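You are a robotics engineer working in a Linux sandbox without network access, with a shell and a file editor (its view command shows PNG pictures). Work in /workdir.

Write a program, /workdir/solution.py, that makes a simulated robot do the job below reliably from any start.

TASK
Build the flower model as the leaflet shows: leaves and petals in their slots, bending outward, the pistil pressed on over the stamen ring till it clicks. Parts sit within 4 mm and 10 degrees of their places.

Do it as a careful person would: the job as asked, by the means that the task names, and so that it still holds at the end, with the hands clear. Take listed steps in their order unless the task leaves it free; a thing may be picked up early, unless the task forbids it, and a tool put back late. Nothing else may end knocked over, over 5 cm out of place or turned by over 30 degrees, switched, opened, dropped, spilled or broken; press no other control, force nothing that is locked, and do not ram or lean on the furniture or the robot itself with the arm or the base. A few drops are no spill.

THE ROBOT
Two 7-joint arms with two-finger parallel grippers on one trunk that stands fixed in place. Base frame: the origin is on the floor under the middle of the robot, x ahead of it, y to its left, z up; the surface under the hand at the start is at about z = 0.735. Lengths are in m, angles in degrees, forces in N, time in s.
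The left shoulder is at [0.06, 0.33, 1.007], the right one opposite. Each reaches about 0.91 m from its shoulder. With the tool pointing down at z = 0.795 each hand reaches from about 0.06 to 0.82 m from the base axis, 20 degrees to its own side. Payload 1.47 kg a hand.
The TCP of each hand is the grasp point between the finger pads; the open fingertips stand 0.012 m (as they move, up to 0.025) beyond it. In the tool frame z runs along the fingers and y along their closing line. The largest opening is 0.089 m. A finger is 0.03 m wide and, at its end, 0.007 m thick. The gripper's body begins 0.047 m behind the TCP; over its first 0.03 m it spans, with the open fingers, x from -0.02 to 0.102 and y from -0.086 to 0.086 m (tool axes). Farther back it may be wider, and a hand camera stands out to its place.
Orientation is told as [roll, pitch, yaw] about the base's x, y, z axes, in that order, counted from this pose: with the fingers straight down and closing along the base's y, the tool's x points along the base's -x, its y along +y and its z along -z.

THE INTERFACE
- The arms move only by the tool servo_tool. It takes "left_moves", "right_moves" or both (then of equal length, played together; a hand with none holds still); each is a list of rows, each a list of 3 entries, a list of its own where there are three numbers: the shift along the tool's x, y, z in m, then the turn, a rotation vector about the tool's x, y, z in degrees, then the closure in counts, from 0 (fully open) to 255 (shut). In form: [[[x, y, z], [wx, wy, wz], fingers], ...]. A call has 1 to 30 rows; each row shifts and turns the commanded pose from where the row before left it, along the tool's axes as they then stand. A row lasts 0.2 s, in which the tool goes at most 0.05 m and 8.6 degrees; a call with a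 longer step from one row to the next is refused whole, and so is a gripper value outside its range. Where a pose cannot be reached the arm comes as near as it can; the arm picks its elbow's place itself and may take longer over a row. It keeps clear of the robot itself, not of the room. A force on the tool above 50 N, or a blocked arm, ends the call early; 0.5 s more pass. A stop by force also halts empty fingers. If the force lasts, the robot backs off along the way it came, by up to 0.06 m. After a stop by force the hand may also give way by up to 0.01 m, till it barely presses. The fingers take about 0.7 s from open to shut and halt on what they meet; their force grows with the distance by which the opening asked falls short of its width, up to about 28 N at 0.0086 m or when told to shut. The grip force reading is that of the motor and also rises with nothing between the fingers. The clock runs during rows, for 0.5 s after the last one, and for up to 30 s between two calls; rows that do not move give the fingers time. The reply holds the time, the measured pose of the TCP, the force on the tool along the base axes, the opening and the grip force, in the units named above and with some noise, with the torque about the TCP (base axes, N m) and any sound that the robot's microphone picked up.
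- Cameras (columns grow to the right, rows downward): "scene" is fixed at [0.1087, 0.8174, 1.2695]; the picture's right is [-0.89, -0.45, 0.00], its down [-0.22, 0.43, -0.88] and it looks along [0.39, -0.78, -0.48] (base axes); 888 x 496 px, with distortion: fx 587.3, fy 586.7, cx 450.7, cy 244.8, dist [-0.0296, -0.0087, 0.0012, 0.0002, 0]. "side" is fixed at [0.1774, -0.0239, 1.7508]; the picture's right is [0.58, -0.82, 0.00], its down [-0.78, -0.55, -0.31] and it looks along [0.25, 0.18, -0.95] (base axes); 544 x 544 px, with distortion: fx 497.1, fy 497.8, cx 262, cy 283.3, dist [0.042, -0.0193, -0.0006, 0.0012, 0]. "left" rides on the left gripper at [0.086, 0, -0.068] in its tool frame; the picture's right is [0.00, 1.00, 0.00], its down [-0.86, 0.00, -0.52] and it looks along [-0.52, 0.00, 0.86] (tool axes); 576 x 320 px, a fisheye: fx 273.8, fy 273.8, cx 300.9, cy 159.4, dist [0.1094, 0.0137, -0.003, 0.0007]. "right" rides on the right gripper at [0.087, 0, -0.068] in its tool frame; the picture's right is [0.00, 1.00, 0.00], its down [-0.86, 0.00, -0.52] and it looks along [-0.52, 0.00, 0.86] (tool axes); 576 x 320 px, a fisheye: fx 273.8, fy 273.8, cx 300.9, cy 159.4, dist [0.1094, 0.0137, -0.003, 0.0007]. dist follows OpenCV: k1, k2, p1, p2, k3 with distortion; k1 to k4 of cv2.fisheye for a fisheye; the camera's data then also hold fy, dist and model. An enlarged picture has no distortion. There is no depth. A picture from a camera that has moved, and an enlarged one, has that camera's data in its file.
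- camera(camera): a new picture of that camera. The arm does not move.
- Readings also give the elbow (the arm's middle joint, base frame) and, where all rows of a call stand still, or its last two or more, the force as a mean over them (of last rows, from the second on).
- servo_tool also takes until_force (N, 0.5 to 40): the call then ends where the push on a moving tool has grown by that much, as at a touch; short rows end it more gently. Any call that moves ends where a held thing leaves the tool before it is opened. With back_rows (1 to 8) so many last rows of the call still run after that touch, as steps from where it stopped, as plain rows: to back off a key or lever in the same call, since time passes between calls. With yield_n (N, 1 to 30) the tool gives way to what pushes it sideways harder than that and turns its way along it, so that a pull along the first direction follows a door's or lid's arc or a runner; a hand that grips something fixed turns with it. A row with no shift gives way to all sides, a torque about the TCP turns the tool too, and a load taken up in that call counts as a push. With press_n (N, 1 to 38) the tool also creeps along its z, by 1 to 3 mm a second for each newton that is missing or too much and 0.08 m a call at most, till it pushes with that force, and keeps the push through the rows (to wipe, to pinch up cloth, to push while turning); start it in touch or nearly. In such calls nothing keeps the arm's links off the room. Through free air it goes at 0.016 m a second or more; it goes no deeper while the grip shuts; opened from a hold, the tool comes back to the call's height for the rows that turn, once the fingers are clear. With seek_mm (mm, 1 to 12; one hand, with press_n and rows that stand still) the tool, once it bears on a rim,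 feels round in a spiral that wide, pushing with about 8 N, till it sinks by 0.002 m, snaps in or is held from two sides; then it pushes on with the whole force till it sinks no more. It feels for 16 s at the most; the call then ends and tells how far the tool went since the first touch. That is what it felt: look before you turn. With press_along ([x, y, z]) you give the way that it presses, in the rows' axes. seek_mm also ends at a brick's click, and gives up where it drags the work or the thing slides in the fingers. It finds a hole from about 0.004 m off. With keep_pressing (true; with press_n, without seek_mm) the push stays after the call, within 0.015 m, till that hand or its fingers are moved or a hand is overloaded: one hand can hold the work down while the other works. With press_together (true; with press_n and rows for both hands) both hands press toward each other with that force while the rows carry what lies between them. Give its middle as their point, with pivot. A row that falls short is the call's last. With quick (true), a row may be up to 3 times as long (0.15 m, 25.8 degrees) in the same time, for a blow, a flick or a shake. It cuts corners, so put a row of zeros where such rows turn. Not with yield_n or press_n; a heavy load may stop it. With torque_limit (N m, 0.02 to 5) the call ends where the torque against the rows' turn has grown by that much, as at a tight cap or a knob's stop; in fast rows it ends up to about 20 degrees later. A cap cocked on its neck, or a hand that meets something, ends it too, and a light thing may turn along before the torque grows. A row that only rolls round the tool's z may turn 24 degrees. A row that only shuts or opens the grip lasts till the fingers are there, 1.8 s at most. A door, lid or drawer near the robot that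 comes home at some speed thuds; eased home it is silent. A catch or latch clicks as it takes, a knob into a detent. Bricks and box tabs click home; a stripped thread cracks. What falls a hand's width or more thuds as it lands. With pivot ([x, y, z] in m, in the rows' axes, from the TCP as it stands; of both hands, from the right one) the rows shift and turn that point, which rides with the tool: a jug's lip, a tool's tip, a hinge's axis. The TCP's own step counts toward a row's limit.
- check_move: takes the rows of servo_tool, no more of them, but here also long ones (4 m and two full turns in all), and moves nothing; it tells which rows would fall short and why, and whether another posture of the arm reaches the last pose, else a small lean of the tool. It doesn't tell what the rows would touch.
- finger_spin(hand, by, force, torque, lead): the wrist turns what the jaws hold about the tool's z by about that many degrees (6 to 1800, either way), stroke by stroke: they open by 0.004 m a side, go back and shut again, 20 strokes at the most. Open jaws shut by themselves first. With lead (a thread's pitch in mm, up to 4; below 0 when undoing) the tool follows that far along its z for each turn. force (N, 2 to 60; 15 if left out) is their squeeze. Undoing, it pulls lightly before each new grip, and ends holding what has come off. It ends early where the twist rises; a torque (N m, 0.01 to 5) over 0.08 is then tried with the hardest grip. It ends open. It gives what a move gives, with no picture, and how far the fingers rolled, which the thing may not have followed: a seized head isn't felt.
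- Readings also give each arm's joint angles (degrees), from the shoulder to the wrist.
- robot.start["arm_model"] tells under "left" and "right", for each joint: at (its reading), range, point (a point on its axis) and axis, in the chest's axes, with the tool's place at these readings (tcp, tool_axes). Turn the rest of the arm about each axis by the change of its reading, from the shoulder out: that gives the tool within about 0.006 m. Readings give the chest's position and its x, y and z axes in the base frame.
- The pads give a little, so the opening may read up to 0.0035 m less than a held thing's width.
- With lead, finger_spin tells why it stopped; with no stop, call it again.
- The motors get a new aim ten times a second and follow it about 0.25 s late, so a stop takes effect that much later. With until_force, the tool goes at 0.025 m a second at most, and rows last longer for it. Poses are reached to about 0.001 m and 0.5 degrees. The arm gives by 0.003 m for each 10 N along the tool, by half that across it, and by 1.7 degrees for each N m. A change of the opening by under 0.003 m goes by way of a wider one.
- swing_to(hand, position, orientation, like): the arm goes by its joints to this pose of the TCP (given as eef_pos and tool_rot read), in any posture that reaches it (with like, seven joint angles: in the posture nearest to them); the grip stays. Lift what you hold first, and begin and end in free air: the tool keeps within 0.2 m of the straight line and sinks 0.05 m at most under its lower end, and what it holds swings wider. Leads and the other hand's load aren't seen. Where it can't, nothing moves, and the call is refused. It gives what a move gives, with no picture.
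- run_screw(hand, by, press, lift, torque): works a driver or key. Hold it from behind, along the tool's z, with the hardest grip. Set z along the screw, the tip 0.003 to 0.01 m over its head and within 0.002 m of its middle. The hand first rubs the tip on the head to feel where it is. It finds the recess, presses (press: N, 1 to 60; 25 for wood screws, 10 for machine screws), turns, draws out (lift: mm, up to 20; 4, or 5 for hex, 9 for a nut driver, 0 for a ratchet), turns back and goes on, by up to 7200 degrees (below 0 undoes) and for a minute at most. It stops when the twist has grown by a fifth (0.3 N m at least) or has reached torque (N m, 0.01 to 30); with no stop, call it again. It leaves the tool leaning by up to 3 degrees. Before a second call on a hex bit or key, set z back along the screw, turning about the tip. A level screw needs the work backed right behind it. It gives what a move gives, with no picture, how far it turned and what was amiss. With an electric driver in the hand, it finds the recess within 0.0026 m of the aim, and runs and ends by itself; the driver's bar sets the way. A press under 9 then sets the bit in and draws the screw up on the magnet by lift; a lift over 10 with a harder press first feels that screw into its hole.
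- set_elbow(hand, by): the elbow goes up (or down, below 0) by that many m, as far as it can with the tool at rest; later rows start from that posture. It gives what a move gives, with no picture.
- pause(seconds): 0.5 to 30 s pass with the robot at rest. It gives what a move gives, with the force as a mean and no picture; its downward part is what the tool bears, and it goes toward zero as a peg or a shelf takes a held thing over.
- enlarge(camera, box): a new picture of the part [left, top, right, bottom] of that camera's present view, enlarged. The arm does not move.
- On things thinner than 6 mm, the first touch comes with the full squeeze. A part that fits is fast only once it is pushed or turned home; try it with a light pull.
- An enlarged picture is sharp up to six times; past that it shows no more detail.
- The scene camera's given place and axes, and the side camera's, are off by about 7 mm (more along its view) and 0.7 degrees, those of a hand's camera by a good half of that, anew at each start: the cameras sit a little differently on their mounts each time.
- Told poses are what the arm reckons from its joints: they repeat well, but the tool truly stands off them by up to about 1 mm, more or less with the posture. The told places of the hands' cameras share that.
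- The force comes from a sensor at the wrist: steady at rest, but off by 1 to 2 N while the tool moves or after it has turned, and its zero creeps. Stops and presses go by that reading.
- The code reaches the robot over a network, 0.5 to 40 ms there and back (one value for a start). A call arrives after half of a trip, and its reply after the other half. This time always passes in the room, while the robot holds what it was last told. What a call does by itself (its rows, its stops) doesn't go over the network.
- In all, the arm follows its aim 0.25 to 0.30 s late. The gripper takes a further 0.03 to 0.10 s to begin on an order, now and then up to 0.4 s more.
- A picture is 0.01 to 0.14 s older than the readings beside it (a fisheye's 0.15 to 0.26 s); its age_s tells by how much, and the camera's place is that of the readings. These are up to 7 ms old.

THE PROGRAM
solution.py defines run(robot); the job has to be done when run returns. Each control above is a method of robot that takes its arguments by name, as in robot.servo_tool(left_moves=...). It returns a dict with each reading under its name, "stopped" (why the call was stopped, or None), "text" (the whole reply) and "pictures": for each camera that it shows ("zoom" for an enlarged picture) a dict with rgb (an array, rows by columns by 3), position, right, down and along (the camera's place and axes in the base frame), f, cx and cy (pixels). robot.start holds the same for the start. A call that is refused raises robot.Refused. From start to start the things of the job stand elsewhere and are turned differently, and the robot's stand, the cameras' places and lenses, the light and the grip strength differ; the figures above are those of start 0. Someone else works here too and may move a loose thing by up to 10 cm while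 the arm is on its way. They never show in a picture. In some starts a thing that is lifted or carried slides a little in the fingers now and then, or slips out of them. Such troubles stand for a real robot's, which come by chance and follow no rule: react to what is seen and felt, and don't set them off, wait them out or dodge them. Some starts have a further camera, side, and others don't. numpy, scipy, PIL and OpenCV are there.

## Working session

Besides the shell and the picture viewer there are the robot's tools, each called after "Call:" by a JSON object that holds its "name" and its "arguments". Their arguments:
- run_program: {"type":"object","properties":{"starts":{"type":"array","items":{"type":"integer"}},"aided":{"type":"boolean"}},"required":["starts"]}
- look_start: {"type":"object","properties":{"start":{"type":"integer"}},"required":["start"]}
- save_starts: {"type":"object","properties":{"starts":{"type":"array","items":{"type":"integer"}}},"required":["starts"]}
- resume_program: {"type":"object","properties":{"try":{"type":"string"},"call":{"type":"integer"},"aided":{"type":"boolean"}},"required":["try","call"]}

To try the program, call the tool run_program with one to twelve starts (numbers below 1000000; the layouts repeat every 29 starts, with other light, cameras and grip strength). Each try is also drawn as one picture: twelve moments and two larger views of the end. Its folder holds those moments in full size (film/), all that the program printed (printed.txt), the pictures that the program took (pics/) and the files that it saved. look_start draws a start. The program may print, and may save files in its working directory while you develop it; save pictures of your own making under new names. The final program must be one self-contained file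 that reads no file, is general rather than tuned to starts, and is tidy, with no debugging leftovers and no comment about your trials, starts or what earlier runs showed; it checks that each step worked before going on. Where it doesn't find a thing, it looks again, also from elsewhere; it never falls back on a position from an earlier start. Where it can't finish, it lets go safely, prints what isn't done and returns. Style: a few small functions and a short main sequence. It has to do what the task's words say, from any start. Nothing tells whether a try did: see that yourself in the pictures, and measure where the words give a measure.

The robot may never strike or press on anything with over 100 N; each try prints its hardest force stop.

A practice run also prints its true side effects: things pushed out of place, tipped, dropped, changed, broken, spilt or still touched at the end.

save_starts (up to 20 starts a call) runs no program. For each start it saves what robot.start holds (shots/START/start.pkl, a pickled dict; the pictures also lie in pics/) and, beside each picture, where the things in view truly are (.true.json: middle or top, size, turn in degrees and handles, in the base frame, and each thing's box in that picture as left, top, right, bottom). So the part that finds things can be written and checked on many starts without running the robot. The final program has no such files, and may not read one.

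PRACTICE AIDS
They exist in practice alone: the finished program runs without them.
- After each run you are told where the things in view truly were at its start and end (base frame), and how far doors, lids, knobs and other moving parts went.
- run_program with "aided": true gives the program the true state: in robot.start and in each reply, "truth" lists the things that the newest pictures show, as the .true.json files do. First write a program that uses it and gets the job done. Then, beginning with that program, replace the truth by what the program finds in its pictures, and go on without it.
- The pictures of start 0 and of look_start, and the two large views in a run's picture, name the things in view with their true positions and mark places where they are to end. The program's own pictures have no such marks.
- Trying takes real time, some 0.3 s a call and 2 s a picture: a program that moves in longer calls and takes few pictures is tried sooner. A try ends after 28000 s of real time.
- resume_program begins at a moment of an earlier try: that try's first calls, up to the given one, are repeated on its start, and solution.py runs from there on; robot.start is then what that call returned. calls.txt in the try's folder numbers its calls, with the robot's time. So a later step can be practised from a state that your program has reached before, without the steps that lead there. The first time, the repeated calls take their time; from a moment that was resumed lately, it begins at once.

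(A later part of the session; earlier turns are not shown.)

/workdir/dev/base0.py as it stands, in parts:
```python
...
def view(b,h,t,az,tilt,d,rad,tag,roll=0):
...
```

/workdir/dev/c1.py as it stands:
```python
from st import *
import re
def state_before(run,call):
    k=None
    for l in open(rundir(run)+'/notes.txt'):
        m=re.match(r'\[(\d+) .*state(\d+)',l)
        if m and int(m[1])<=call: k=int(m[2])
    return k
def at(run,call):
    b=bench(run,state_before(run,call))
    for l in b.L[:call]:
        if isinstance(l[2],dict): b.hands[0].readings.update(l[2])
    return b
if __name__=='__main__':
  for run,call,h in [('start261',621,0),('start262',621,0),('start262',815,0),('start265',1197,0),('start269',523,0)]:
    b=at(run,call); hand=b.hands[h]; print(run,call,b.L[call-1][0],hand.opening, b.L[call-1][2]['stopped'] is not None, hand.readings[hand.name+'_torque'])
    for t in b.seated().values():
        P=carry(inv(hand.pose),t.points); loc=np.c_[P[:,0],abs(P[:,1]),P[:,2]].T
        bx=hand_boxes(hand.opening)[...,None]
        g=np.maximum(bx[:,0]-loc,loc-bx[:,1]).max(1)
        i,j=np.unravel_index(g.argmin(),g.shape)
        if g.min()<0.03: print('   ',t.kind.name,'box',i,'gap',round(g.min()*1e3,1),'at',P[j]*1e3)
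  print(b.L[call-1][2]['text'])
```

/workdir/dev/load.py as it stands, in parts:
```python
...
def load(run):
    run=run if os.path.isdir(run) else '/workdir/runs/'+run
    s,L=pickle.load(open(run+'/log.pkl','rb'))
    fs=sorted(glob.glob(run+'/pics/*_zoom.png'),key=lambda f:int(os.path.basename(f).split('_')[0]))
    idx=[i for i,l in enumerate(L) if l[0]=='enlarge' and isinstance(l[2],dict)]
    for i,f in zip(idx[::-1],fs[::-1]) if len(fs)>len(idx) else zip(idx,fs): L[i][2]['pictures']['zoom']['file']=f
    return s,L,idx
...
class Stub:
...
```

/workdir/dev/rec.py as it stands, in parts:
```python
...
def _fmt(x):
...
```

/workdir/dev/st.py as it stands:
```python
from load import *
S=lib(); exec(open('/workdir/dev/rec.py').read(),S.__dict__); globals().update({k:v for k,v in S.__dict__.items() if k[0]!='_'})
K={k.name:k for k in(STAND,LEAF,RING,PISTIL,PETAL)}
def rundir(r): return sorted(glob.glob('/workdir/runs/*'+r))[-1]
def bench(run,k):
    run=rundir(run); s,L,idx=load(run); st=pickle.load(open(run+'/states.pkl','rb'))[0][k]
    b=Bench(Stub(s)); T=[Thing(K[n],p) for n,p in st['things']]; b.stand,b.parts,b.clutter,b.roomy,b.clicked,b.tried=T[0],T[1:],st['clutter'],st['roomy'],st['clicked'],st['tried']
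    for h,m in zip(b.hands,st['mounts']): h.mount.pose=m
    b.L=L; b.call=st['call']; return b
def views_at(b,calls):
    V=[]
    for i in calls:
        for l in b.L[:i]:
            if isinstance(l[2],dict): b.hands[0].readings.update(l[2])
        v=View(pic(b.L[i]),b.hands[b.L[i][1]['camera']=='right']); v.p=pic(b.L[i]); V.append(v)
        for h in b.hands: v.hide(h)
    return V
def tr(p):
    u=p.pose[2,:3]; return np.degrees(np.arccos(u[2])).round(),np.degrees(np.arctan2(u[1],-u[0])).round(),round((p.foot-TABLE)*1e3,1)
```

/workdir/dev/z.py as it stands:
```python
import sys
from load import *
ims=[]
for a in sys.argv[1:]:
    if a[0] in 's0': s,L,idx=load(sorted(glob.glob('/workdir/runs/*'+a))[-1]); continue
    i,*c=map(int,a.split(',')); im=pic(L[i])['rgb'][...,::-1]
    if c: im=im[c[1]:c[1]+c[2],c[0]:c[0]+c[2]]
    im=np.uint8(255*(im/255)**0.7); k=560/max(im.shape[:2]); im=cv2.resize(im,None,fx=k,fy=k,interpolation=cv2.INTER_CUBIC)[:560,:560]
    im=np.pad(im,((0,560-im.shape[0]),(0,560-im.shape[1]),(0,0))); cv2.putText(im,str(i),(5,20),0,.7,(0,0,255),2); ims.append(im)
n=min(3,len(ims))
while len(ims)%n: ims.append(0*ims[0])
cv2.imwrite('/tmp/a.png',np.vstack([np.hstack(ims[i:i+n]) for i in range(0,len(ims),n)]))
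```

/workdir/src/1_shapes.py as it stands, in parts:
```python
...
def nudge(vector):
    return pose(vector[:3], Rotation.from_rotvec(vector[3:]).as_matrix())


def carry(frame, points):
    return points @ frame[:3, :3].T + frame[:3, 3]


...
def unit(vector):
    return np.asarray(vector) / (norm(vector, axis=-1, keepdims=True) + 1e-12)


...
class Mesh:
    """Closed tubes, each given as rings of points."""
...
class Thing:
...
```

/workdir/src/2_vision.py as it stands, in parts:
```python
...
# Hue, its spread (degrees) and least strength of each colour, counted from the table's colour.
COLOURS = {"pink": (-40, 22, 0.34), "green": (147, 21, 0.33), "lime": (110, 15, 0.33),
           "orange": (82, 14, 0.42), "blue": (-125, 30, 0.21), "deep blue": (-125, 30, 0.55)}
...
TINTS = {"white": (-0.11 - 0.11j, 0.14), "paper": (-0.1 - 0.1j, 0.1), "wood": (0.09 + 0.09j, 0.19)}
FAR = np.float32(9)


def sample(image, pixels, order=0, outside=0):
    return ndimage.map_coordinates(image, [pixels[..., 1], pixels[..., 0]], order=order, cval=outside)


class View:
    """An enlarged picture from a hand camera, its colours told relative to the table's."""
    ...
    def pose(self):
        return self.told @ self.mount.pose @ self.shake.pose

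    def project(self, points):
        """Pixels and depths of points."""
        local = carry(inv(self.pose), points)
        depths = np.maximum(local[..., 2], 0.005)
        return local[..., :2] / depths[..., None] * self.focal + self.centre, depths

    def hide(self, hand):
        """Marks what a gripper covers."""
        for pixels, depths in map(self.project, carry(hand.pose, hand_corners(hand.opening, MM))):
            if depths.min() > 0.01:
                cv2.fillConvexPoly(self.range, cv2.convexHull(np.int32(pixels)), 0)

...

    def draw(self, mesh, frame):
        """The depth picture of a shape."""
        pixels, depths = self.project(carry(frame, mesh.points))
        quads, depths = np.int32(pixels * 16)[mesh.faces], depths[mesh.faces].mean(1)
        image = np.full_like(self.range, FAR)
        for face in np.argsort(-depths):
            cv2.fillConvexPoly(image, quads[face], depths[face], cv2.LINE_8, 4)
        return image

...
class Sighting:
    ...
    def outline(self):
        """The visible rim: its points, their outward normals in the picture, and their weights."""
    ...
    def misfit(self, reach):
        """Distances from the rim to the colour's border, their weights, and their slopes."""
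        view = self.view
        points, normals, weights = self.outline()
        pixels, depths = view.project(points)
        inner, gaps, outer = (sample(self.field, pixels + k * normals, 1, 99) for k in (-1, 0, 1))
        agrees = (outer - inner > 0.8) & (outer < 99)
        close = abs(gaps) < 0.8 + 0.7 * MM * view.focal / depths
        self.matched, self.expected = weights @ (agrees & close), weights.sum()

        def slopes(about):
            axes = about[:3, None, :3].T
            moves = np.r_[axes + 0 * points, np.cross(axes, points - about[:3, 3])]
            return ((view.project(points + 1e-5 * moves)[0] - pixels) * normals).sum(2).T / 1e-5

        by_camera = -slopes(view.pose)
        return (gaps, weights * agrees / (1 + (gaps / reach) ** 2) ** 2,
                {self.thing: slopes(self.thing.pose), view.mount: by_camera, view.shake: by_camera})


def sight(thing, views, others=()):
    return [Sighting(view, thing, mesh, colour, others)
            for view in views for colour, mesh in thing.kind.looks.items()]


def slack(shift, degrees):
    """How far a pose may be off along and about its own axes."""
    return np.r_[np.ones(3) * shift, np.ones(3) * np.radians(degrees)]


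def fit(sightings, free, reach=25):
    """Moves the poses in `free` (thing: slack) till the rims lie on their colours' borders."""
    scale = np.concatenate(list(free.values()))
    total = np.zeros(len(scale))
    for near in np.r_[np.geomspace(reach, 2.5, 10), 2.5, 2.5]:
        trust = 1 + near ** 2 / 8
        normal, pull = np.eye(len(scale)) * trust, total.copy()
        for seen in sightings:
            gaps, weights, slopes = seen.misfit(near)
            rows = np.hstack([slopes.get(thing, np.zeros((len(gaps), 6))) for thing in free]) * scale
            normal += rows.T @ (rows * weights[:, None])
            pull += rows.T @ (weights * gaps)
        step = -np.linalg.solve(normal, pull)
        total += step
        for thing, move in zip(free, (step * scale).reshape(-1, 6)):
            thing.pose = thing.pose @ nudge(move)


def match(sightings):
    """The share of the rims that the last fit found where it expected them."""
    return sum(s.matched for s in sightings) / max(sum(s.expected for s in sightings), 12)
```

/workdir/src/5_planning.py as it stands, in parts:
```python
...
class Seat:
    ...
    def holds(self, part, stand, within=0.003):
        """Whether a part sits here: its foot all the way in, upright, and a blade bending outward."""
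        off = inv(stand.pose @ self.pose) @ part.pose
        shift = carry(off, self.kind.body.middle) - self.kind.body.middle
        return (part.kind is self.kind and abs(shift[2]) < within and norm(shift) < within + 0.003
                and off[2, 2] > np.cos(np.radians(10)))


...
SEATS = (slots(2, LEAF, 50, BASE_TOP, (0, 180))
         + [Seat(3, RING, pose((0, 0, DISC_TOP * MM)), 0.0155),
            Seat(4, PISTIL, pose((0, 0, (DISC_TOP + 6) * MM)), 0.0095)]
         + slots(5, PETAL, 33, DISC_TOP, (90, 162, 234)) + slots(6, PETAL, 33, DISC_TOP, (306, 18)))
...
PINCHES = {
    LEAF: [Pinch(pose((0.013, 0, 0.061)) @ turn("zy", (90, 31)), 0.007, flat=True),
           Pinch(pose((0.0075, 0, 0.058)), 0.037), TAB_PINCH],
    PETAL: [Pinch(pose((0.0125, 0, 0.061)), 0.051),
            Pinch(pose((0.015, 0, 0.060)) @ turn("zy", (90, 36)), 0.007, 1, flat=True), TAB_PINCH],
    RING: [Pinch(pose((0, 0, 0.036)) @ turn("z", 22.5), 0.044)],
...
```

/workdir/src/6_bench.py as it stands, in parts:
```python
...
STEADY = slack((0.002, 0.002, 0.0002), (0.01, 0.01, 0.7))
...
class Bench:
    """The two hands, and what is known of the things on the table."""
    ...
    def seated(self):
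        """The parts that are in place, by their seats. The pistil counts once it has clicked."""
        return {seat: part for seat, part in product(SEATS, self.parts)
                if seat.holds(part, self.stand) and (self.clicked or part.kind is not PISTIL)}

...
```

```bash
cd /workdir && cp -r src src_v2 && python - <<'E'
p='src/2_vision.py'; s=open(p).read()
s=s.replace('''"green": (147, 21, 0.33), "lime"''','''"green": (137, 33, 0.22), "lime"''')
s=s.replace('''    def draw(self, mesh, frame):''','''    def edges(self, pixels, normals):
        """How far along their normals pixels lie beyond the nearest sharp edge, and how clear it is."""
        steps = np.arange(-5, 5.1, 0.5)
        spots = np.float32(pixels[:, None] + steps[:, None] * normals[:, None])
        across = cv2.remap(self.light, spots, None, cv2.INTER_CUBIC, borderMode=cv2.BORDER_REPLICATE)
        inner, change = unit(across[:, 4:5]), np.diff(across, axis=1)
        change = norm(change - SHADING * inner * (change * inner).sum(2, keepdims=True), axis=2)
        middles = steps[1:] - 0.25
        peak = middles[np.argmax(change * np.exp(-middles ** 2 / 12), axis=1)]
        bump = change ** 2 * np.exp(-(middles - peak[:, None]) ** 2 / 2) + 1e-9
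        contrast = bump.sum(1) / (across.mean((1, 2)) + 0.2) ** 2
        return -(bump @ middles) / bump.sum(1), contrast / (contrast + FAINT)

    def draw(self, mesh, frame):''')
s=s.replace("FAR = np.float32(9)\n","FAR = np.float32(9)\nSHADING = 0.7\nFAINT = 0.003\nSHARP = 1.5\n")
s=s.replace('''        self.matched, self.expected = weights @ (agrees & close), weights.sum()
''','''        self.matched, self.expected = weights @ (agrees & close), weights.sum()
        if reach <= SHARP and len(points):
            coloured = inner < 1
            gaps, clearness = view.edges(pixels, normals)
            agrees = 5 * clearness * coloured
''')
s=s.replace("np.r_[np.geomspace(reach, 2.5, 10), 2.5, 2.5]","np.r_[np.geomspace(reach, 2.5, 9), [SHARP] * 4]")
open(p,'w').write(s)
E
cd dev && cat > mk_ins.py <<'E'
# dataset of all insertion looks
from c1 import *
def P(s):
    a,b=re.findall(r'\[([^\]]*)\]',s)[:2]; return nudge(np.r_[np.array(eval(a))*1e-3,np.radians(eval(b))])
D=[]
for d in sorted(glob.glob('/workdir/runs/'+sys.argv[1]+'_*')):
    run=d[-12:]; s0,L,idx=load(d); ST=pickle.load(open(d+'/states.pkl','rb'))[0]
    def shot(call):
        r=dict(s0)
        for l in L[:call]:
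            if isinstance(l[2],dict): r.update(l[2])
        return dict(call=call,readings={k:v for k,v in r.items() if k.startswith(('left_','right_'))},pics=[(L[i][1]['camera'],L[i][2]['pictures']['zoom']) for i in(call-2,call-1)])
    for l in open(d+'/notes.txt'):
        m=re.match(r'\[(\d+) [\d.]+\] +(.*)',l)
        if not m: continue
        c,s=int(m[1]),m[2]
        if s.startswith('survey'): k=int(re.search(r'state(\d+)',s)[1])
        if s.startswith('take') and 'way' in s: hand=int(s.split()[1]=='right'); way=eval(re.search(r'way=(\(.*\))',s)[1]); w=float(re.search(r'w=(\S+)',s)[1])
        if s.startswith('seat'): D.append(dict(run=run,k=k,state={**ST[k],'clutter':None},hand=hand,way=way,w=w,seat=int(s.split()[1]),gate=shot(c),inhand=P(s),tries=[]))
        if s.startswith('hover'): D[-1]['tries'].append(dict(hover=shot(c),hp=P(s)))
        if s.startswith('left to go'): D[-1]['tries'][-1]['left']=float(re.search(r', (\S+)\]',s)[1])
        if s.startswith('sits'): D[-1]['tries'][-1].update(sits=shot(c),sp=P(s))
    D.append(dict(start={k:v for k,v in s0.items()},run=run))
pickle.dump(D,open(f'ins{sys.argv[1]}.pkl','wb')); print(len(D))
E
python mk_ins.py 012
cat > ins.py <<'E'
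from st import *
ALL=pickle.load(open('/workdir/dev/ins012.pkl','rb')); STARTS={d['run']:d['start'] for d in ALL if 'start' in d}; D=[d for d in ALL if 'start' not in d]
def mkbench(d):
    st=d['state']; b=Bench(Stub(STARTS[d['run']])); T=[Thing(K[n],p) for n,p in st['things']]; b.stand,b.parts,b.clicked=T[0],T[1:],st['clicked']
    for h,m in zip(b.hands,st['mounts']): h.mount.pose=m
    b.parts=list(b.seated().values()); return b
def mkviews(b,shot):
    b.hands[0].readings.update(shot['readings']); V=[]
    for name,p in shot['pics']:
        p=dict(p); p['rgb']=cv2.imread(p['file'])[...,::-1].copy(); v=View(p,b.hands[name=='right']); v.p=p; V.append(v)
        for h in b.hands: v.hide(h)
    return V
def show(groups,n=3,size=560):
    ims=[]
    for sights,mid,r in groups:
        v=sights[0].view; c,dep=v.project(mid[None]); c=c[0]; h=r*v.focal/dep[0]; k=size/2/h
        M=np.array([[k,0,size/2-k*c[0]],[0,k,size/2-k*c[1]]]); im=cv2.warpAffine(np.uint8(255*(v.p['rgb'][...,::-1]/255)**.7),M,(size,size),flags=cv2.INTER_CUBIC)
        for s in sights:
            for q in v.project(s.outline()[0])[0]: cv2.circle(im,tuple(np.int32((M@(*q,1))*16).tolist()),16,(255,255,0),-1,cv2.LINE_AA,4)
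        ims.append(im)
    while len(ims)%n: ims.append(0*ims[0])
    cv2.imwrite('/tmp/a.png',np.vstack([np.hstack(ims[i:i+n]) for i in range(0,len(ims),n)]))
E
cat > i1.py <<'E'
from ins import *
G=[]
for run,call in (('262',619),('268',327),('272',200)):
  for d in D:
    for t in d['tries']:
      if d['run'].endswith(run) and t['hover']['call']==call:
        b=mkbench(d); V=mkviews(b,t['sits']); seat=SEATS[d['seat']]; part=Thing(seat.kind,b.stand.pose@seat.pose@t['sp']); b.parts.append(part)
        sp,ss=sight(part,V,b.things),sight(b.stand,V,b.things)
        fit(sp+ss,{part:slack(.004,4),b.stand:STEADY}|{v.shake:slack(.0007,.08) for v in V},15)
        print(run,t['left'],S._fmt(inv(b.stand.pose@seat.pose)@part.pose),[f"{s.matched:.0f}/{s.expected:.0f}" for s in sp+ss],[S._fmt(v.shake.pose) for v in V])
        G+=[([s for s in sp+ss if s.view is v],part.middle,.07) for v in V]
show(G[::2]+G[1::2])
E
OMP_NUM_THREADS=1 python i1.py
```

```text
121
262 15.1 [-4.4, -1.3, 12.8][-1.4, 4.1, -0.1] ['15/27', '30/30', '6/6', '0/0', '48/48', '22/22'] ['[0.1, -0.1, 0.3][0.0, 0.0, -0.0]', '[-0.1, 0.0, -0.1][0.0, -0.0, 0.0]']
268 9.5 [-3.9, -10.1, 12.2][-6.8, 2.6, 0.4] ['6/6', '29/30', '38/41', '2/2', '70/74', '22/22'] ['[0.9, -0.7, 0.6][0.0, 0.0, 0.0]', '[-0.1, 0.4, 1.6][0.1, -0.0, -0.1]']
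272 14.9 [-0.2, 2.8, 11.5][3.1, -2.7, -1.6] ['30/30', '20/21', '68/83', '14/14', '79/79', '17/21'] ['[-0.8, -0.3, -0.8][0.0, -0.0, -0.0]', '[-0.0, 0.4, 1.3][-0.0, -0.0, -0.0]']
```

View /tmp/a.png

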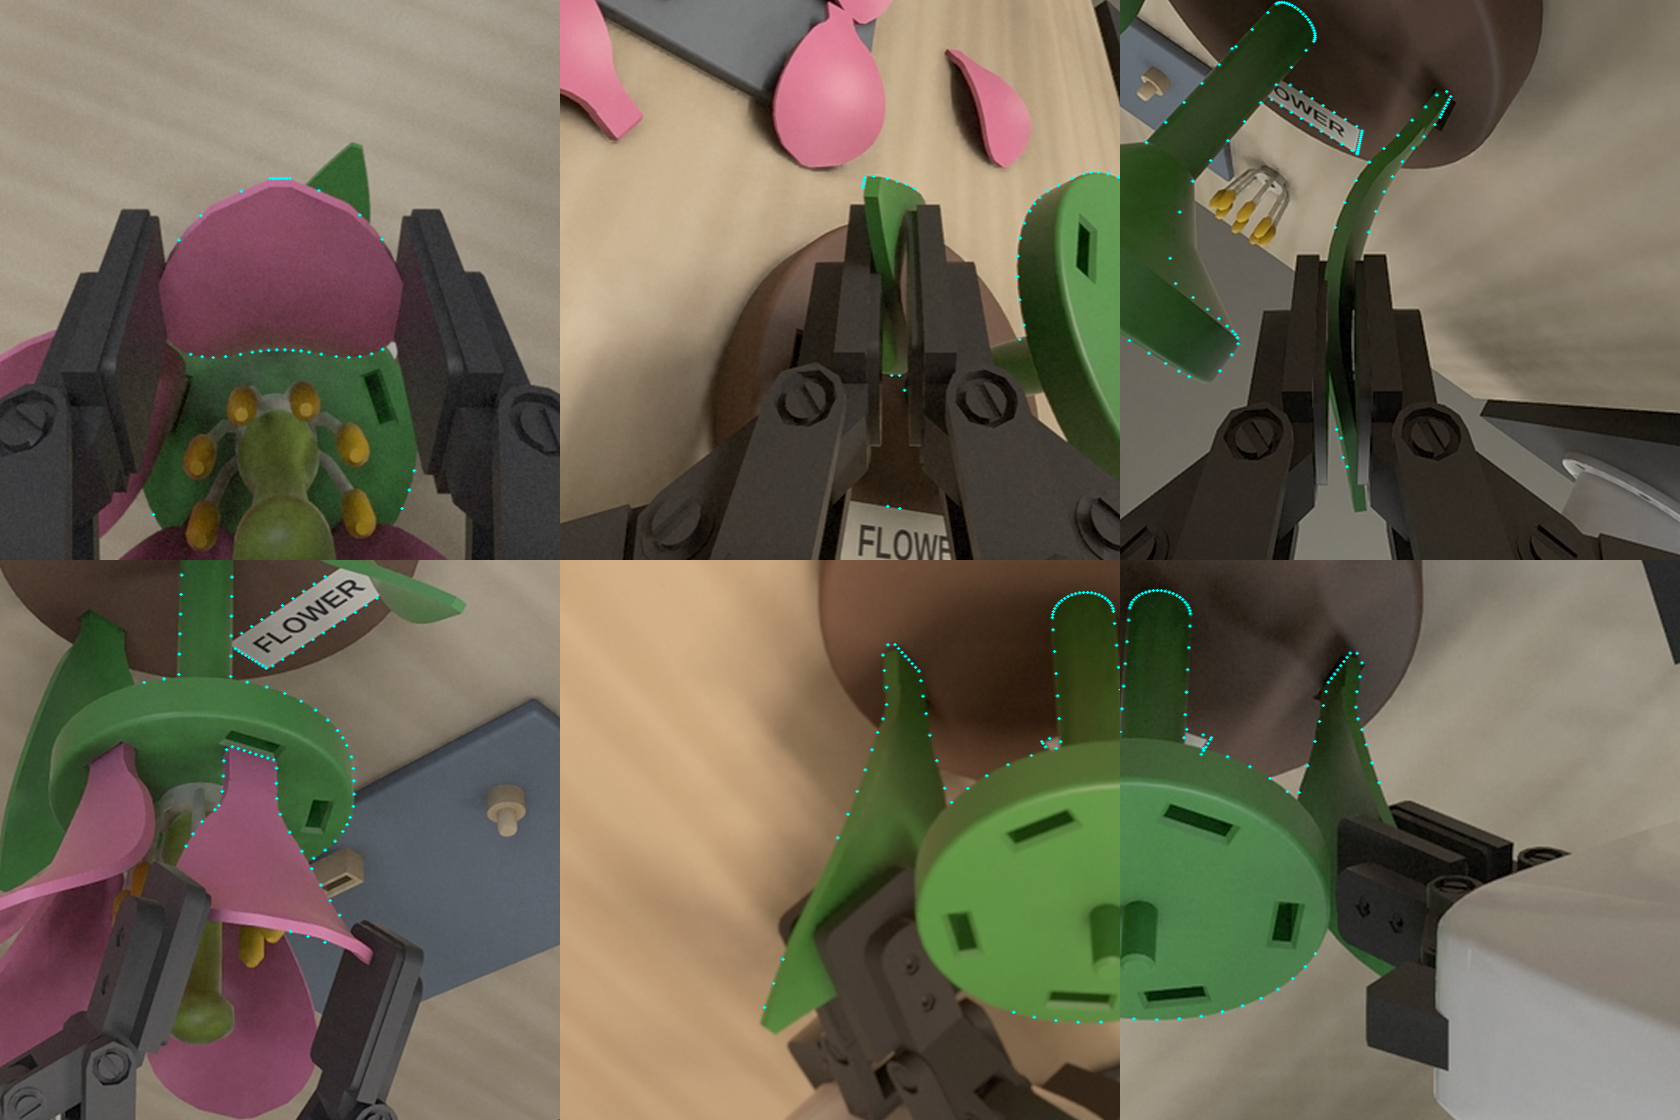

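```bash
cd /workdir/dev && python z.py start262 469,130,130,310 start266 158,100,100,370 159,100,100,370 start265 627,100,100,370 start266 629,110,110,350 start265 430,100,100,370
```

```text
Traceback (most recent call last):
  File "/workdir/dev/z.py", line 6, in <module>
    i,*c=map(int,a.split(',')); im=pic(L[i])['rgb'][...,::-1]
                                   ~~~^^^^^^
  File "/workdir/dev/load.py", line 12, in pic
    p=dict(l[2]['pictures']['zoom']); p['rgb']=cv2.imread(p['file'])[...,::-1].copy(); return p
           ~~~~~~~~~~~~~~~~^^^^^^^^
KeyError: 'zoom'
```

View /tmp/a.png

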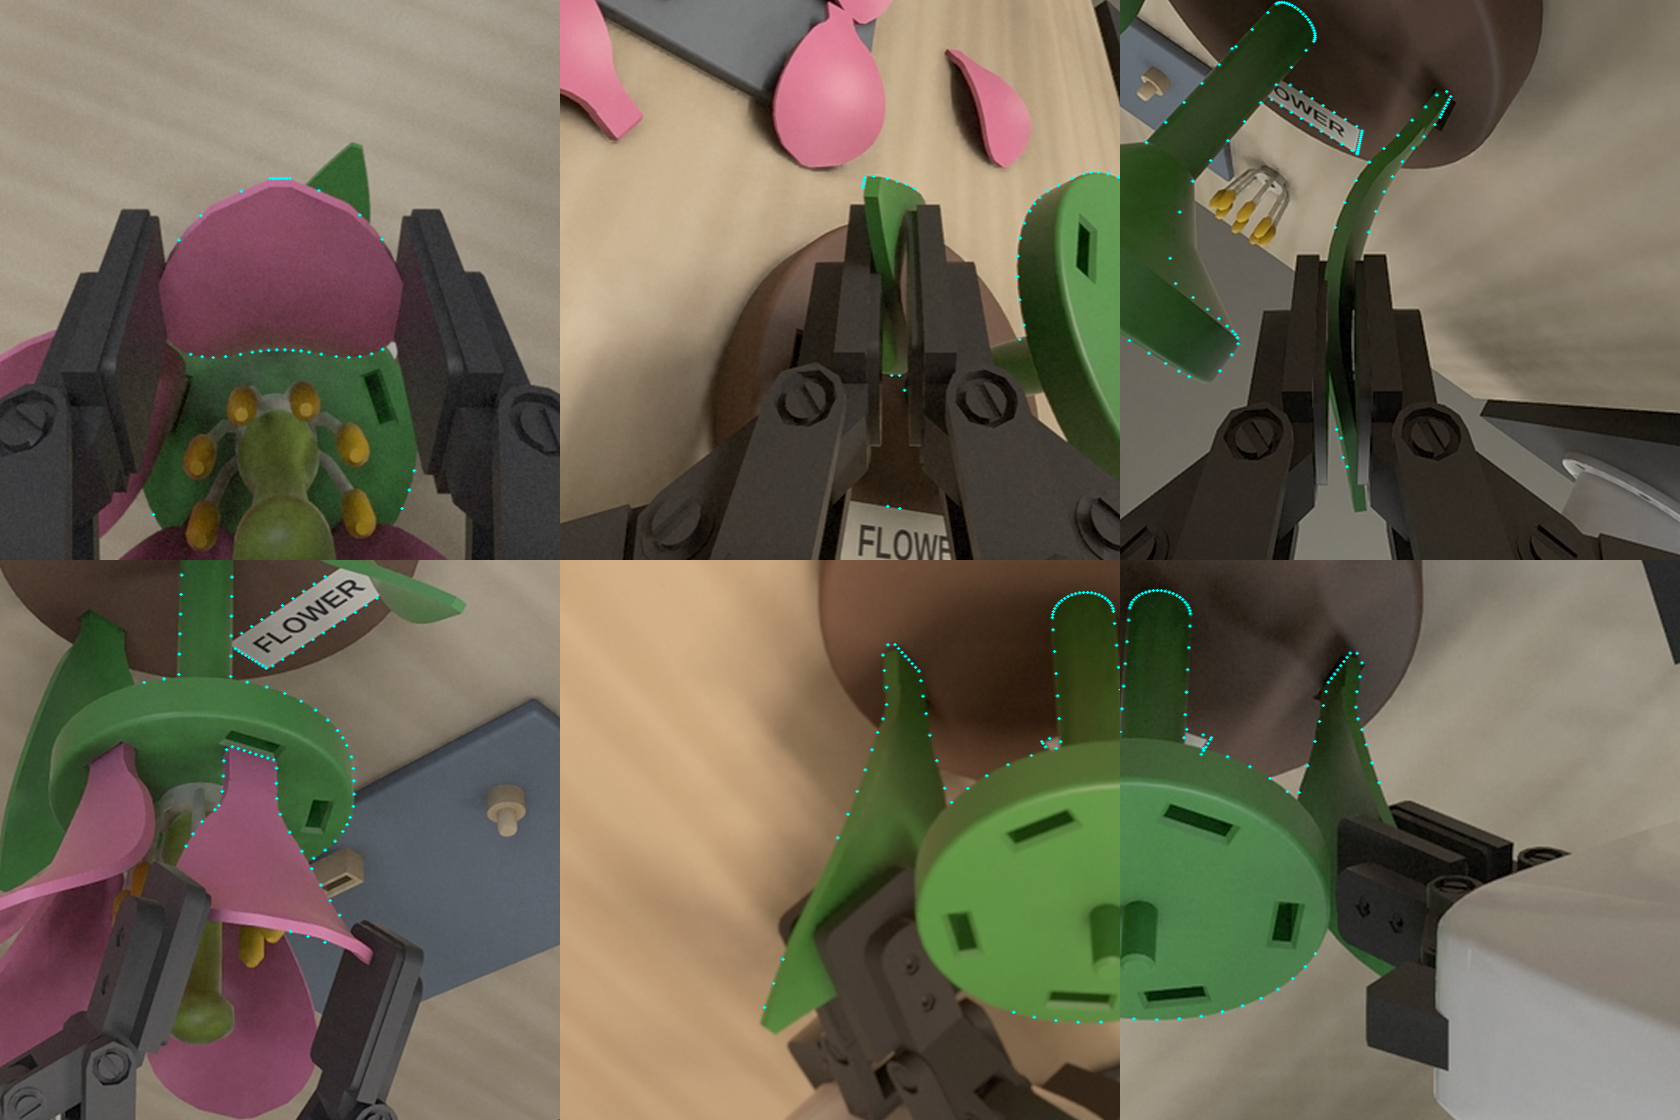

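```bash
cd /workdir/dev && free -g | head -2 && cat > shape.py <<'E'
from ins import *
import re
class Si(Sighting):
    def outline(self):
        mesh, points = self.mesh, carry(self.thing.pose, self.mesh.points)
        pixels, depths = self.view.project(points)
        quads = pixels[mesh.faces]
        a, b = quads[:, 2] - quads[:, 0], quads[:, 3] - quads[:, 1]
        facing = np.sign(a[:, 0] * b[:, 1] - a[:, 1] * b[:, 0])[mesh.edge_faces]
        rim = facing.prod(1) < 0
        edges = mesh.edges[rim].repeat(2,0); u=np.tile([.25,.75],rim.sum())[:,None]
        run = pixels[edges[:, 1]] - pixels[edges[:, 0]]
        normals = unit(run[:, ::-1] * (1, -1)) * facing[rim, :1].repeat(2,0)
        beside = pixels[edges[:,0]]+u*run + 2 * normals
        keep = ((sample(self.view.draw(mesh, self.thing.pose), beside) == FAR) & (sample(self.range, beside) > depths[edges].mean(1)))
        self.e,self.u,self.n=edges[keep],u[keep],normals[keep]
        return self.at(points), normals[keep], np.minimum(norm(run[keep], axis=1), 30) / 20
    def at(self,P): return P[...,self.e[:,0],:]*(1-self.u)+P[...,self.e[:,1],:]*self.u
SH=slack(.0007,.08)
def calibrate(groups,make,p,prior,iters=5):
    """groups: (sightings, free); make(p)-> dict key->Mesh ; sighting.key"""
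    p=np.array(p,float); p0=p.copy(); prior=np.array(prior,float)
    for it in range(iters):
        M=make(p); dM=[make(p+np.eye(len(p))[i]*prior*1e-2) for i in range(len(p))]
        A=np.eye(len(p)); B=(p-p0)/prior; E=W=0
        for sights,free in groups:
            for s in sights: s.mesh=M[s.key]
            sc=np.concatenate(list(free.values())); n=len(sc)
            for rep in range(3):
                N=np.zeros((n+len(p),)*2); N[:n,:n]=np.eye(n); g=np.zeros(n+len(p))
                g[:n]=np.concatenate([np.r_[t.pose[:3,3],Rotation.from_matrix(t.pose[:3,:3]).as_rotvec()]*(t.kind is None) for t in free])/sc
                for s in sights:
                    gaps,w,sl=s.misfit(1.0)
                    if not len(gaps): continue
                    px=s.view.project(carry(s.thing.pose,s.at(s.mesh.points)))[0]
                    sh=((s.view.project(carry(s.thing.pose,s.at(np.array([m[s.key].points for m in dM]))))[0]-px)*s.n).sum(2).T/1e-2 if rep==2 else np.zeros((len(gaps),len(p)))
                    R=np.hstack([np.hstack([sl.get(t,np.zeros((len(gaps),6))) for t in free])*sc,sh]); N+=R.T@(R*w[:,None]); g+=R.T@(w*gaps)
                    if rep==2: w0=w*(1+gaps**2)**2; E+=w0@(gaps**2/(1+gaps**2)); W+=w0.sum()
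                st=-np.linalg.solve(N[:n,:n],g[:n])
                for t,m in zip(free,(st*sc).reshape(-1,6)): t.pose=t.pose@nudge(m)
            X=np.linalg.solve(N[:n,:n],N[:n,n:]); A+=N[n:,n:]-N[n:,:n]@X; B+=g[n:]-X.T@g[:n]
        p-=np.linalg.solve(A,B)*prior*(1.4 if it<iters-1 else 1)
        print('  cost',round(E/W,4),end='',flush=True)
    print(); return p
def part_groups(kind,limit=60):
    G=[]; colour=next(iter(kind.looks))
    def add(b,V,part,reach):
        s=[Si(v,part,kind.looks[colour],colour,b.things) for v in V]; free={part:slack(.01,10)}|{v.shake:SH for v in V}
        fit(s,free,reach)
        for x in s: x.key=0; x.view.chroma=x.view.p=None
        if match(s)>.75: G.append((s,free))
    for d in [d for d in D if SEATS[d['seat']].kind is kind][:limit]:
        b=mkbench(d); V=mkviews(b,d['gate']); pin=[p for p in PINCHES[kind] if p.width==d['w']][0]
        hold=pin.holds[list(product(range(-175, 180, 10), (0, 180), (-7, 0, 7), (5, 10))).index(d['way'])]
        add(b,V,Thing(kind,b.hands[d['hand']].pose@inv(hold)@pin.contact@d['inhand']@inv(pin.contact)),20)
    n=0
    for run in STARTS:
        s0,L,idx=load(run); ST=pickle.load(open(rundir(run)+'/states.pkl','rb'))[0]; seen=0; last=''
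        for l in open(rundir(run)+'/notes.txt'):
            if ' survey ' in l: k=int(re.search(r'state(\d+)',l)[1])
            if ' shift ' in l and f"[('{kind.name}'" in last and seen<4:
                c=int(l[1:].split()[0]); r=dict(s0); seen+=1
                for x in L[:c]:
                    if isinstance(x[2],dict): r.update(x[2])
                b=mkbench(dict(run=run,state=ST[k])); b.parts=[Thing(K[n],p) for n,p in ST[k]['things'][1:]]
                mid=np.array(eval(re.search(r"', (\[[^\]]*\])",last)[1]))/1e3; part=min(b.parts,key=lambda t:norm(t.middle-mid))
                add(b,mkviews(b,dict(readings=r,pics=[(L[i][1]['camera'],L[i][2]['pictures']['zoom']) for i in(c-2,c-1)])),part,20)
            last=l
    return G
E
cat > sh1.py <<'E'
from shape import *
kind=K[sys.argv[1]]; G=part_groups(kind,40); print(len(G))
def blade2(tab,length,thickness,bend,cup,half_widths):
    along = np.linspace(0, 1, len(half_widths)); bend=np.r_[bend,0]
    chords = np.radians(np.polyval(bend, (along[1:] + along[:-1]) / 2))
    x = np.r_[0, 0, 0, np.cumsum(np.sin(chords)) * length * along[1]][:, None]
    z = np.r_[0, tab/2, tab, tab + np.cumsum(np.cos(chords)) * length * along[1]][:, None]
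    lean = np.r_[0, 0, np.radians(np.polyval(bend, along))][:, None]
    u=np.r_[np.linspace(-1, 1, 9), np.linspace(1, -1, 9)]; y = np.outer(np.r_[half_widths[0], half_widths[0], half_widths], u)
    out = np.repeat([0.5, -0.5], 9) * thickness - np.r_[0, 0, cup][:, None] * u ** 2
    return np.stack([x + out * np.cos(lean), y, z - out * np.sin(lean)], -1)
old={'petal':(89.8,3.5,(7.0, 7.4, 8.9, 12.9, 16.0, 18.2, 20.3, 22.3, 23.9, 25.1, 25.7, 25.6, 24.6,22.3, 18.5, 13.1, 2.2),(0,0,60),.008),'leaf':(106.5,3.3,(7., 7.5, 9.0, 12.7, 15.6, 17.0, 18.2, 18.8, 18.8, 18.4, 17.2, 15.8, 13.5,11.0, 8.4, 5.2, 2.5),(0,-25,75),.014)}[kind.name]
for n in map(int,sys.argv[2:]):
    w=np.interp(np.linspace(12,old[0],n+1),np.linspace(10,old[0],17),old[2])
    p=calibrate(G,lambda p:{0:Mesh(blade2(p[0],p[1]-p[0],p[2],p[3:6],p[6:7+n],p[7+n:]))},np.r_[12,old[:2],old[3],old[4]*w**2,w],np.r_[2,2,.5,[30]*3,[1]*(2*n+2)],7)
    print(n,p[:6],'\n cup',p[6:7+n],'\n w',p[7+n:],flush=True)
E
export OMP_NUM_THREADS=1; (timeout 570 python sh1.py petal 10 12 14 16 > a.txt 2>&1 &  timeout 570 python sh1.py leaf 10 12 14 16 > b.txt 2>&1; wait); cat a.txt b.txt
```

```text
               total        used        free      shared  buff/cache   available
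Mem:               3           0           3           0           0           3
70
  cost 0.236  cost 0.1449  cost 0.1207  cost 0.1157  cost 0.1134  cost 0.1114  cost 0.1109
10 [ 12.18  89.37   3.78 -21.08  24.87  51.4 ] 
 cup [0.23 0.82 2.1  3.24 4.43 5.35 5.89 5.48 3.9  2.   0.05] 
 w [ 7.03  8.66 14.59 18.29 21.57 24.09 25.62 25.45 22.81 16.97  2.94]
  cost 0.2258  cost 0.1438  cost 0.1088  cost 0.1017  cost 0.102  cost 0.0994  cost 0.0987
12 [14.7  89.53  3.84  5.66 -5.07 58.39] 
 cup [0.58 0.93 2.   2.9  3.73 4.55 5.18 5.39 5.13 4.12 2.63 1.18 0.08] 
 w [ 7.07  9.44 14.24 17.43 20.13 22.52 24.41 25.52 25.6  24.24 20.82 14.92  2.41]
  cost 0.2618  cost 0.1359  cost 0.0987  cost 0.0952  cost 0.0926  cost 0.0897  cost 0.0886
14 [10.14 89.66  3.83 -1.65 12.76 49.71] 
 cup [0.01 0.5  1.   2.05 2.87 3.62 4.34 4.96 5.26 5.26 4.73 3.61 2.25 0.97 0.07] 
 w [ 7.05  7.35  9.82 14.24 17.15 19.63 21.92 23.78 25.12 25.68 25.31 23.48 19.88 14.19  2.11]
  cost 0.1852  cost 0.097  cost 0.0843  cost 0.0816  cost 0.0815  cost 0.0809  cost 0.0806
16 [ 11.42  89.51   3.74 -20.07  29.78  47.12] 
 cup [0.17 0.6  0.94 1.82 2.56 3.23 3.9  4.54 5.11 5.42 5.54 5.25 4.49 3.44 2.2  1.03 0.07] 
 w [ 7.06  7.52  9.64 13.42 16.24 18.47 20.56 22.4  23.95 25.09 25.64 25.5  24.53 22.21 18.59 13.24  2.01]
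83
  cost 0.4905  cost 0.3369  cost 0.2539  cost 0.1886  cost 0.1515  cost 0.1358  cost 0.1318
10 [ 12.78 106.52   3.84 -89.15  99.63  32.53] 
 cup [ 0.56  1.1   2.69  3.59  4.24  4.24  3.78  2.59  1.12  0.29 -0.11] 
 w [ 6.97  8.89 14.43 16.86 18.31 18.31 17.14 14.67 11.11  6.73  2.04]
  cost 0.4327  cost 0.1969  cost 0.1717  cost 0.1347  cost 0.1267  cost 0.1227  cost 0.1217
12 [ 14.38 106.4    3.84 -68.78  71.9   41.46] 
 cup [ 0.72  1.04  2.35  3.33  3.92  4.27  4.22  3.74  2.84  1.57  0.61  0.09 -0.11] 
 w [ 7.03  8.95 13.51 16.17 17.61 18.37 18.23 17.23 15.39 12.8   9.51  5.82  1.99]
  cost 0.4328  cost 0.2152  cost 0.1618  cost 0.1392  cost 0.1296  cost 0.1283  cost 0.1253
14 [ 13.44 106.35   3.83 -73.37  79.55  38.44] 
 cup [ 0.61  0.9   1.82  2.91  3.56  4.04  4.28  4.24  3.89  3.21  2.21  1.19  0.49  0.13 -0.03] 
 w [ 7.03  8.2  11.79 15.03 16.69 17.83 18.37 18.22 17.48 16.04 14.08 11.5   8.51  5.28  1.97]
  cost 0.4154  cost 0.2059  cost 0.1575  cost 0.1314  cost 0.1247  cost 0.1225  cost 0.1214
16 [ 11.36 106.41   3.83 -81.92  94.53  32.29] 
 cup [0.25 0.81 1.2  2.31 3.11 3.65 4.06 4.27 4.27 3.97 3.48 2.7  1.75 0.93 0.42 0.16 0.01] 
 w [ 7.01  7.52  9.65 13.23 15.49 16.92 17.86 18.34 18.28 17.7  16.62 15.04 13.03 10.56  7.83  4.89  1.94]
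```

```bash
cd /workdir/dev && cat > sh2.py <<'E'
from shape import *
kind=K[sys.argv[1]]; G=part_groups(kind,40); print(len(G))
def blade2(mode,length,thickness,bend,cup,half_widths):
    along = np.linspace(0, 1, len(half_widths)); bend=np.r_[bend,0]; tab=12
    chords = np.radians(np.polyval(bend, (along[1:] + along[:-1]) / 2))
    x = np.r_[0, 0, 0, np.cumsum(np.sin(chords)) * length * along[1]][:, None]
    z = np.r_[0, tab/2, tab, tab + np.cumsum(np.cos(chords)) * length * along[1]][:, None]
    lean = np.r_[0, 0, np.radians(np.polyval(bend, along))][:, None]
    u=np.r_[np.linspace(-1, 1, 9), np.linspace(1, -1, 9)]; y = np.outer(np.r_[half_widths[0], half_widths[0], half_widths], u)
    c=np.r_[0, 0, 0,np.polyval(cup,along[1:])][:, None] * y ** 2
    out = np.repeat([0.5, -0.5], 9) * thickness - c*(1-mode)
    return np.stack([x + out * np.cos(lean)-c*mode, y, z - out * np.sin(lean)], -1)
p0={'petal':np.r_[77.5,3.8,-20,30,47,0,-.005,.0115,7.06,7.52,9.64,13.42,16.24,18.47,20.56,22.4,23.95,25.09,25.64,25.5,24.53,22.21,18.59,13.24,2.01],
'leaf':np.r_[94.4,3.8,-82,94.5,32.3,-.01,.004,.013,7.01,7.52,9.65,13.23,15.49,16.92,17.86,18.34,18.28,17.7,16.62,15.04,13.03,10.56,7.83,4.89,1.94]}[kind.name]
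for mode in (0,1):
    p=calibrate(G,lambda p:{0:Mesh(blade2(mode,p[0],p[1],p[2:5],p[5:8],p[8:]))},p0,np.r_[2,.5,[30]*3,[.01]*3,[1]*17],9)
    print(mode,p[:5],'\n cup',p[5:8]*1e3,'\n w',p[8:],flush=True)
E
export OMP_NUM_THREADS=1; (timeout 570 python sh2.py petal > a.txt 2>&1 &  timeout 570 python sh2.py leaf > b.txt 2>&1; wait); cat a.txt b.txt; python z.py start271 9,130,130,320 15,100,100,380 16,100,100,380 start268 175,200,0,300 176,200,0,376 start272 93
```

```text
70
  cost 0.117  cost 0.0902  cost 0.0842  cost 0.0836  cost 0.0837  cost 0.0832  cost 0.0838  cost 0.0831  cost 0.0835
0 [ 77.36   3.73 -17.24  13.8   57.56] 
 cup [-7.91  5.01  9.07] 
 w [ 7.07  7.63  9.91 13.71 16.42 18.62 20.68 22.5  24.03 25.11 25.64 25.49 24.44 22.16 18.56 13.23  2.  ]
  cost 0.3748  cost 0.1682  cost 0.1124  cost 0.1033  cost 0.1008  cost 0.1012  cost 0.1005  cost 0.1002  cost 0.1003
1 [ 78.06   3.84  65.85 -66.2   70.56] 
 cup [-12.45   7.19   8.99] 
 w [ 7.05  7.63  9.89 13.56 16.17 18.25 20.15 21.87 23.36 24.57 25.41 25.73 25.3  23.57 19.89 14.04  2.1 ]
83
  cost 0.1921  cost 0.1545  cost 0.1373  cost 0.1338  cost 0.1324  cost 0.1304  cost 0.1291  cost 0.1275  cost 0.1278
0 [  94.51    3.87 -101.26  107.96   33.93] 
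 cup [ 0.66  3.77 11.36] 
 w [ 7.    7.63  9.89 13.48 15.62 16.97 17.88 18.34 18.24 17.66 16.56 14.96 12.89 10.45  7.77  4.88  1.87]
  cost 0.2523  cost 0.1353  cost 0.129  cost 0.1277  cost 0.1277  cost 0.1277  cost 0.127  cost 0.1277  cost 0.128
1 [  94.7     3.87 -112.37  121.85   29.93] 
 cup [19.09 -3.35 12.18] 
 w [ 7.01  7.64  9.84 13.32 15.43 16.77 17.7  18.26 18.35 17.99 17.19 15.8  13.83 11.21  8.22  5.03  1.83]
```

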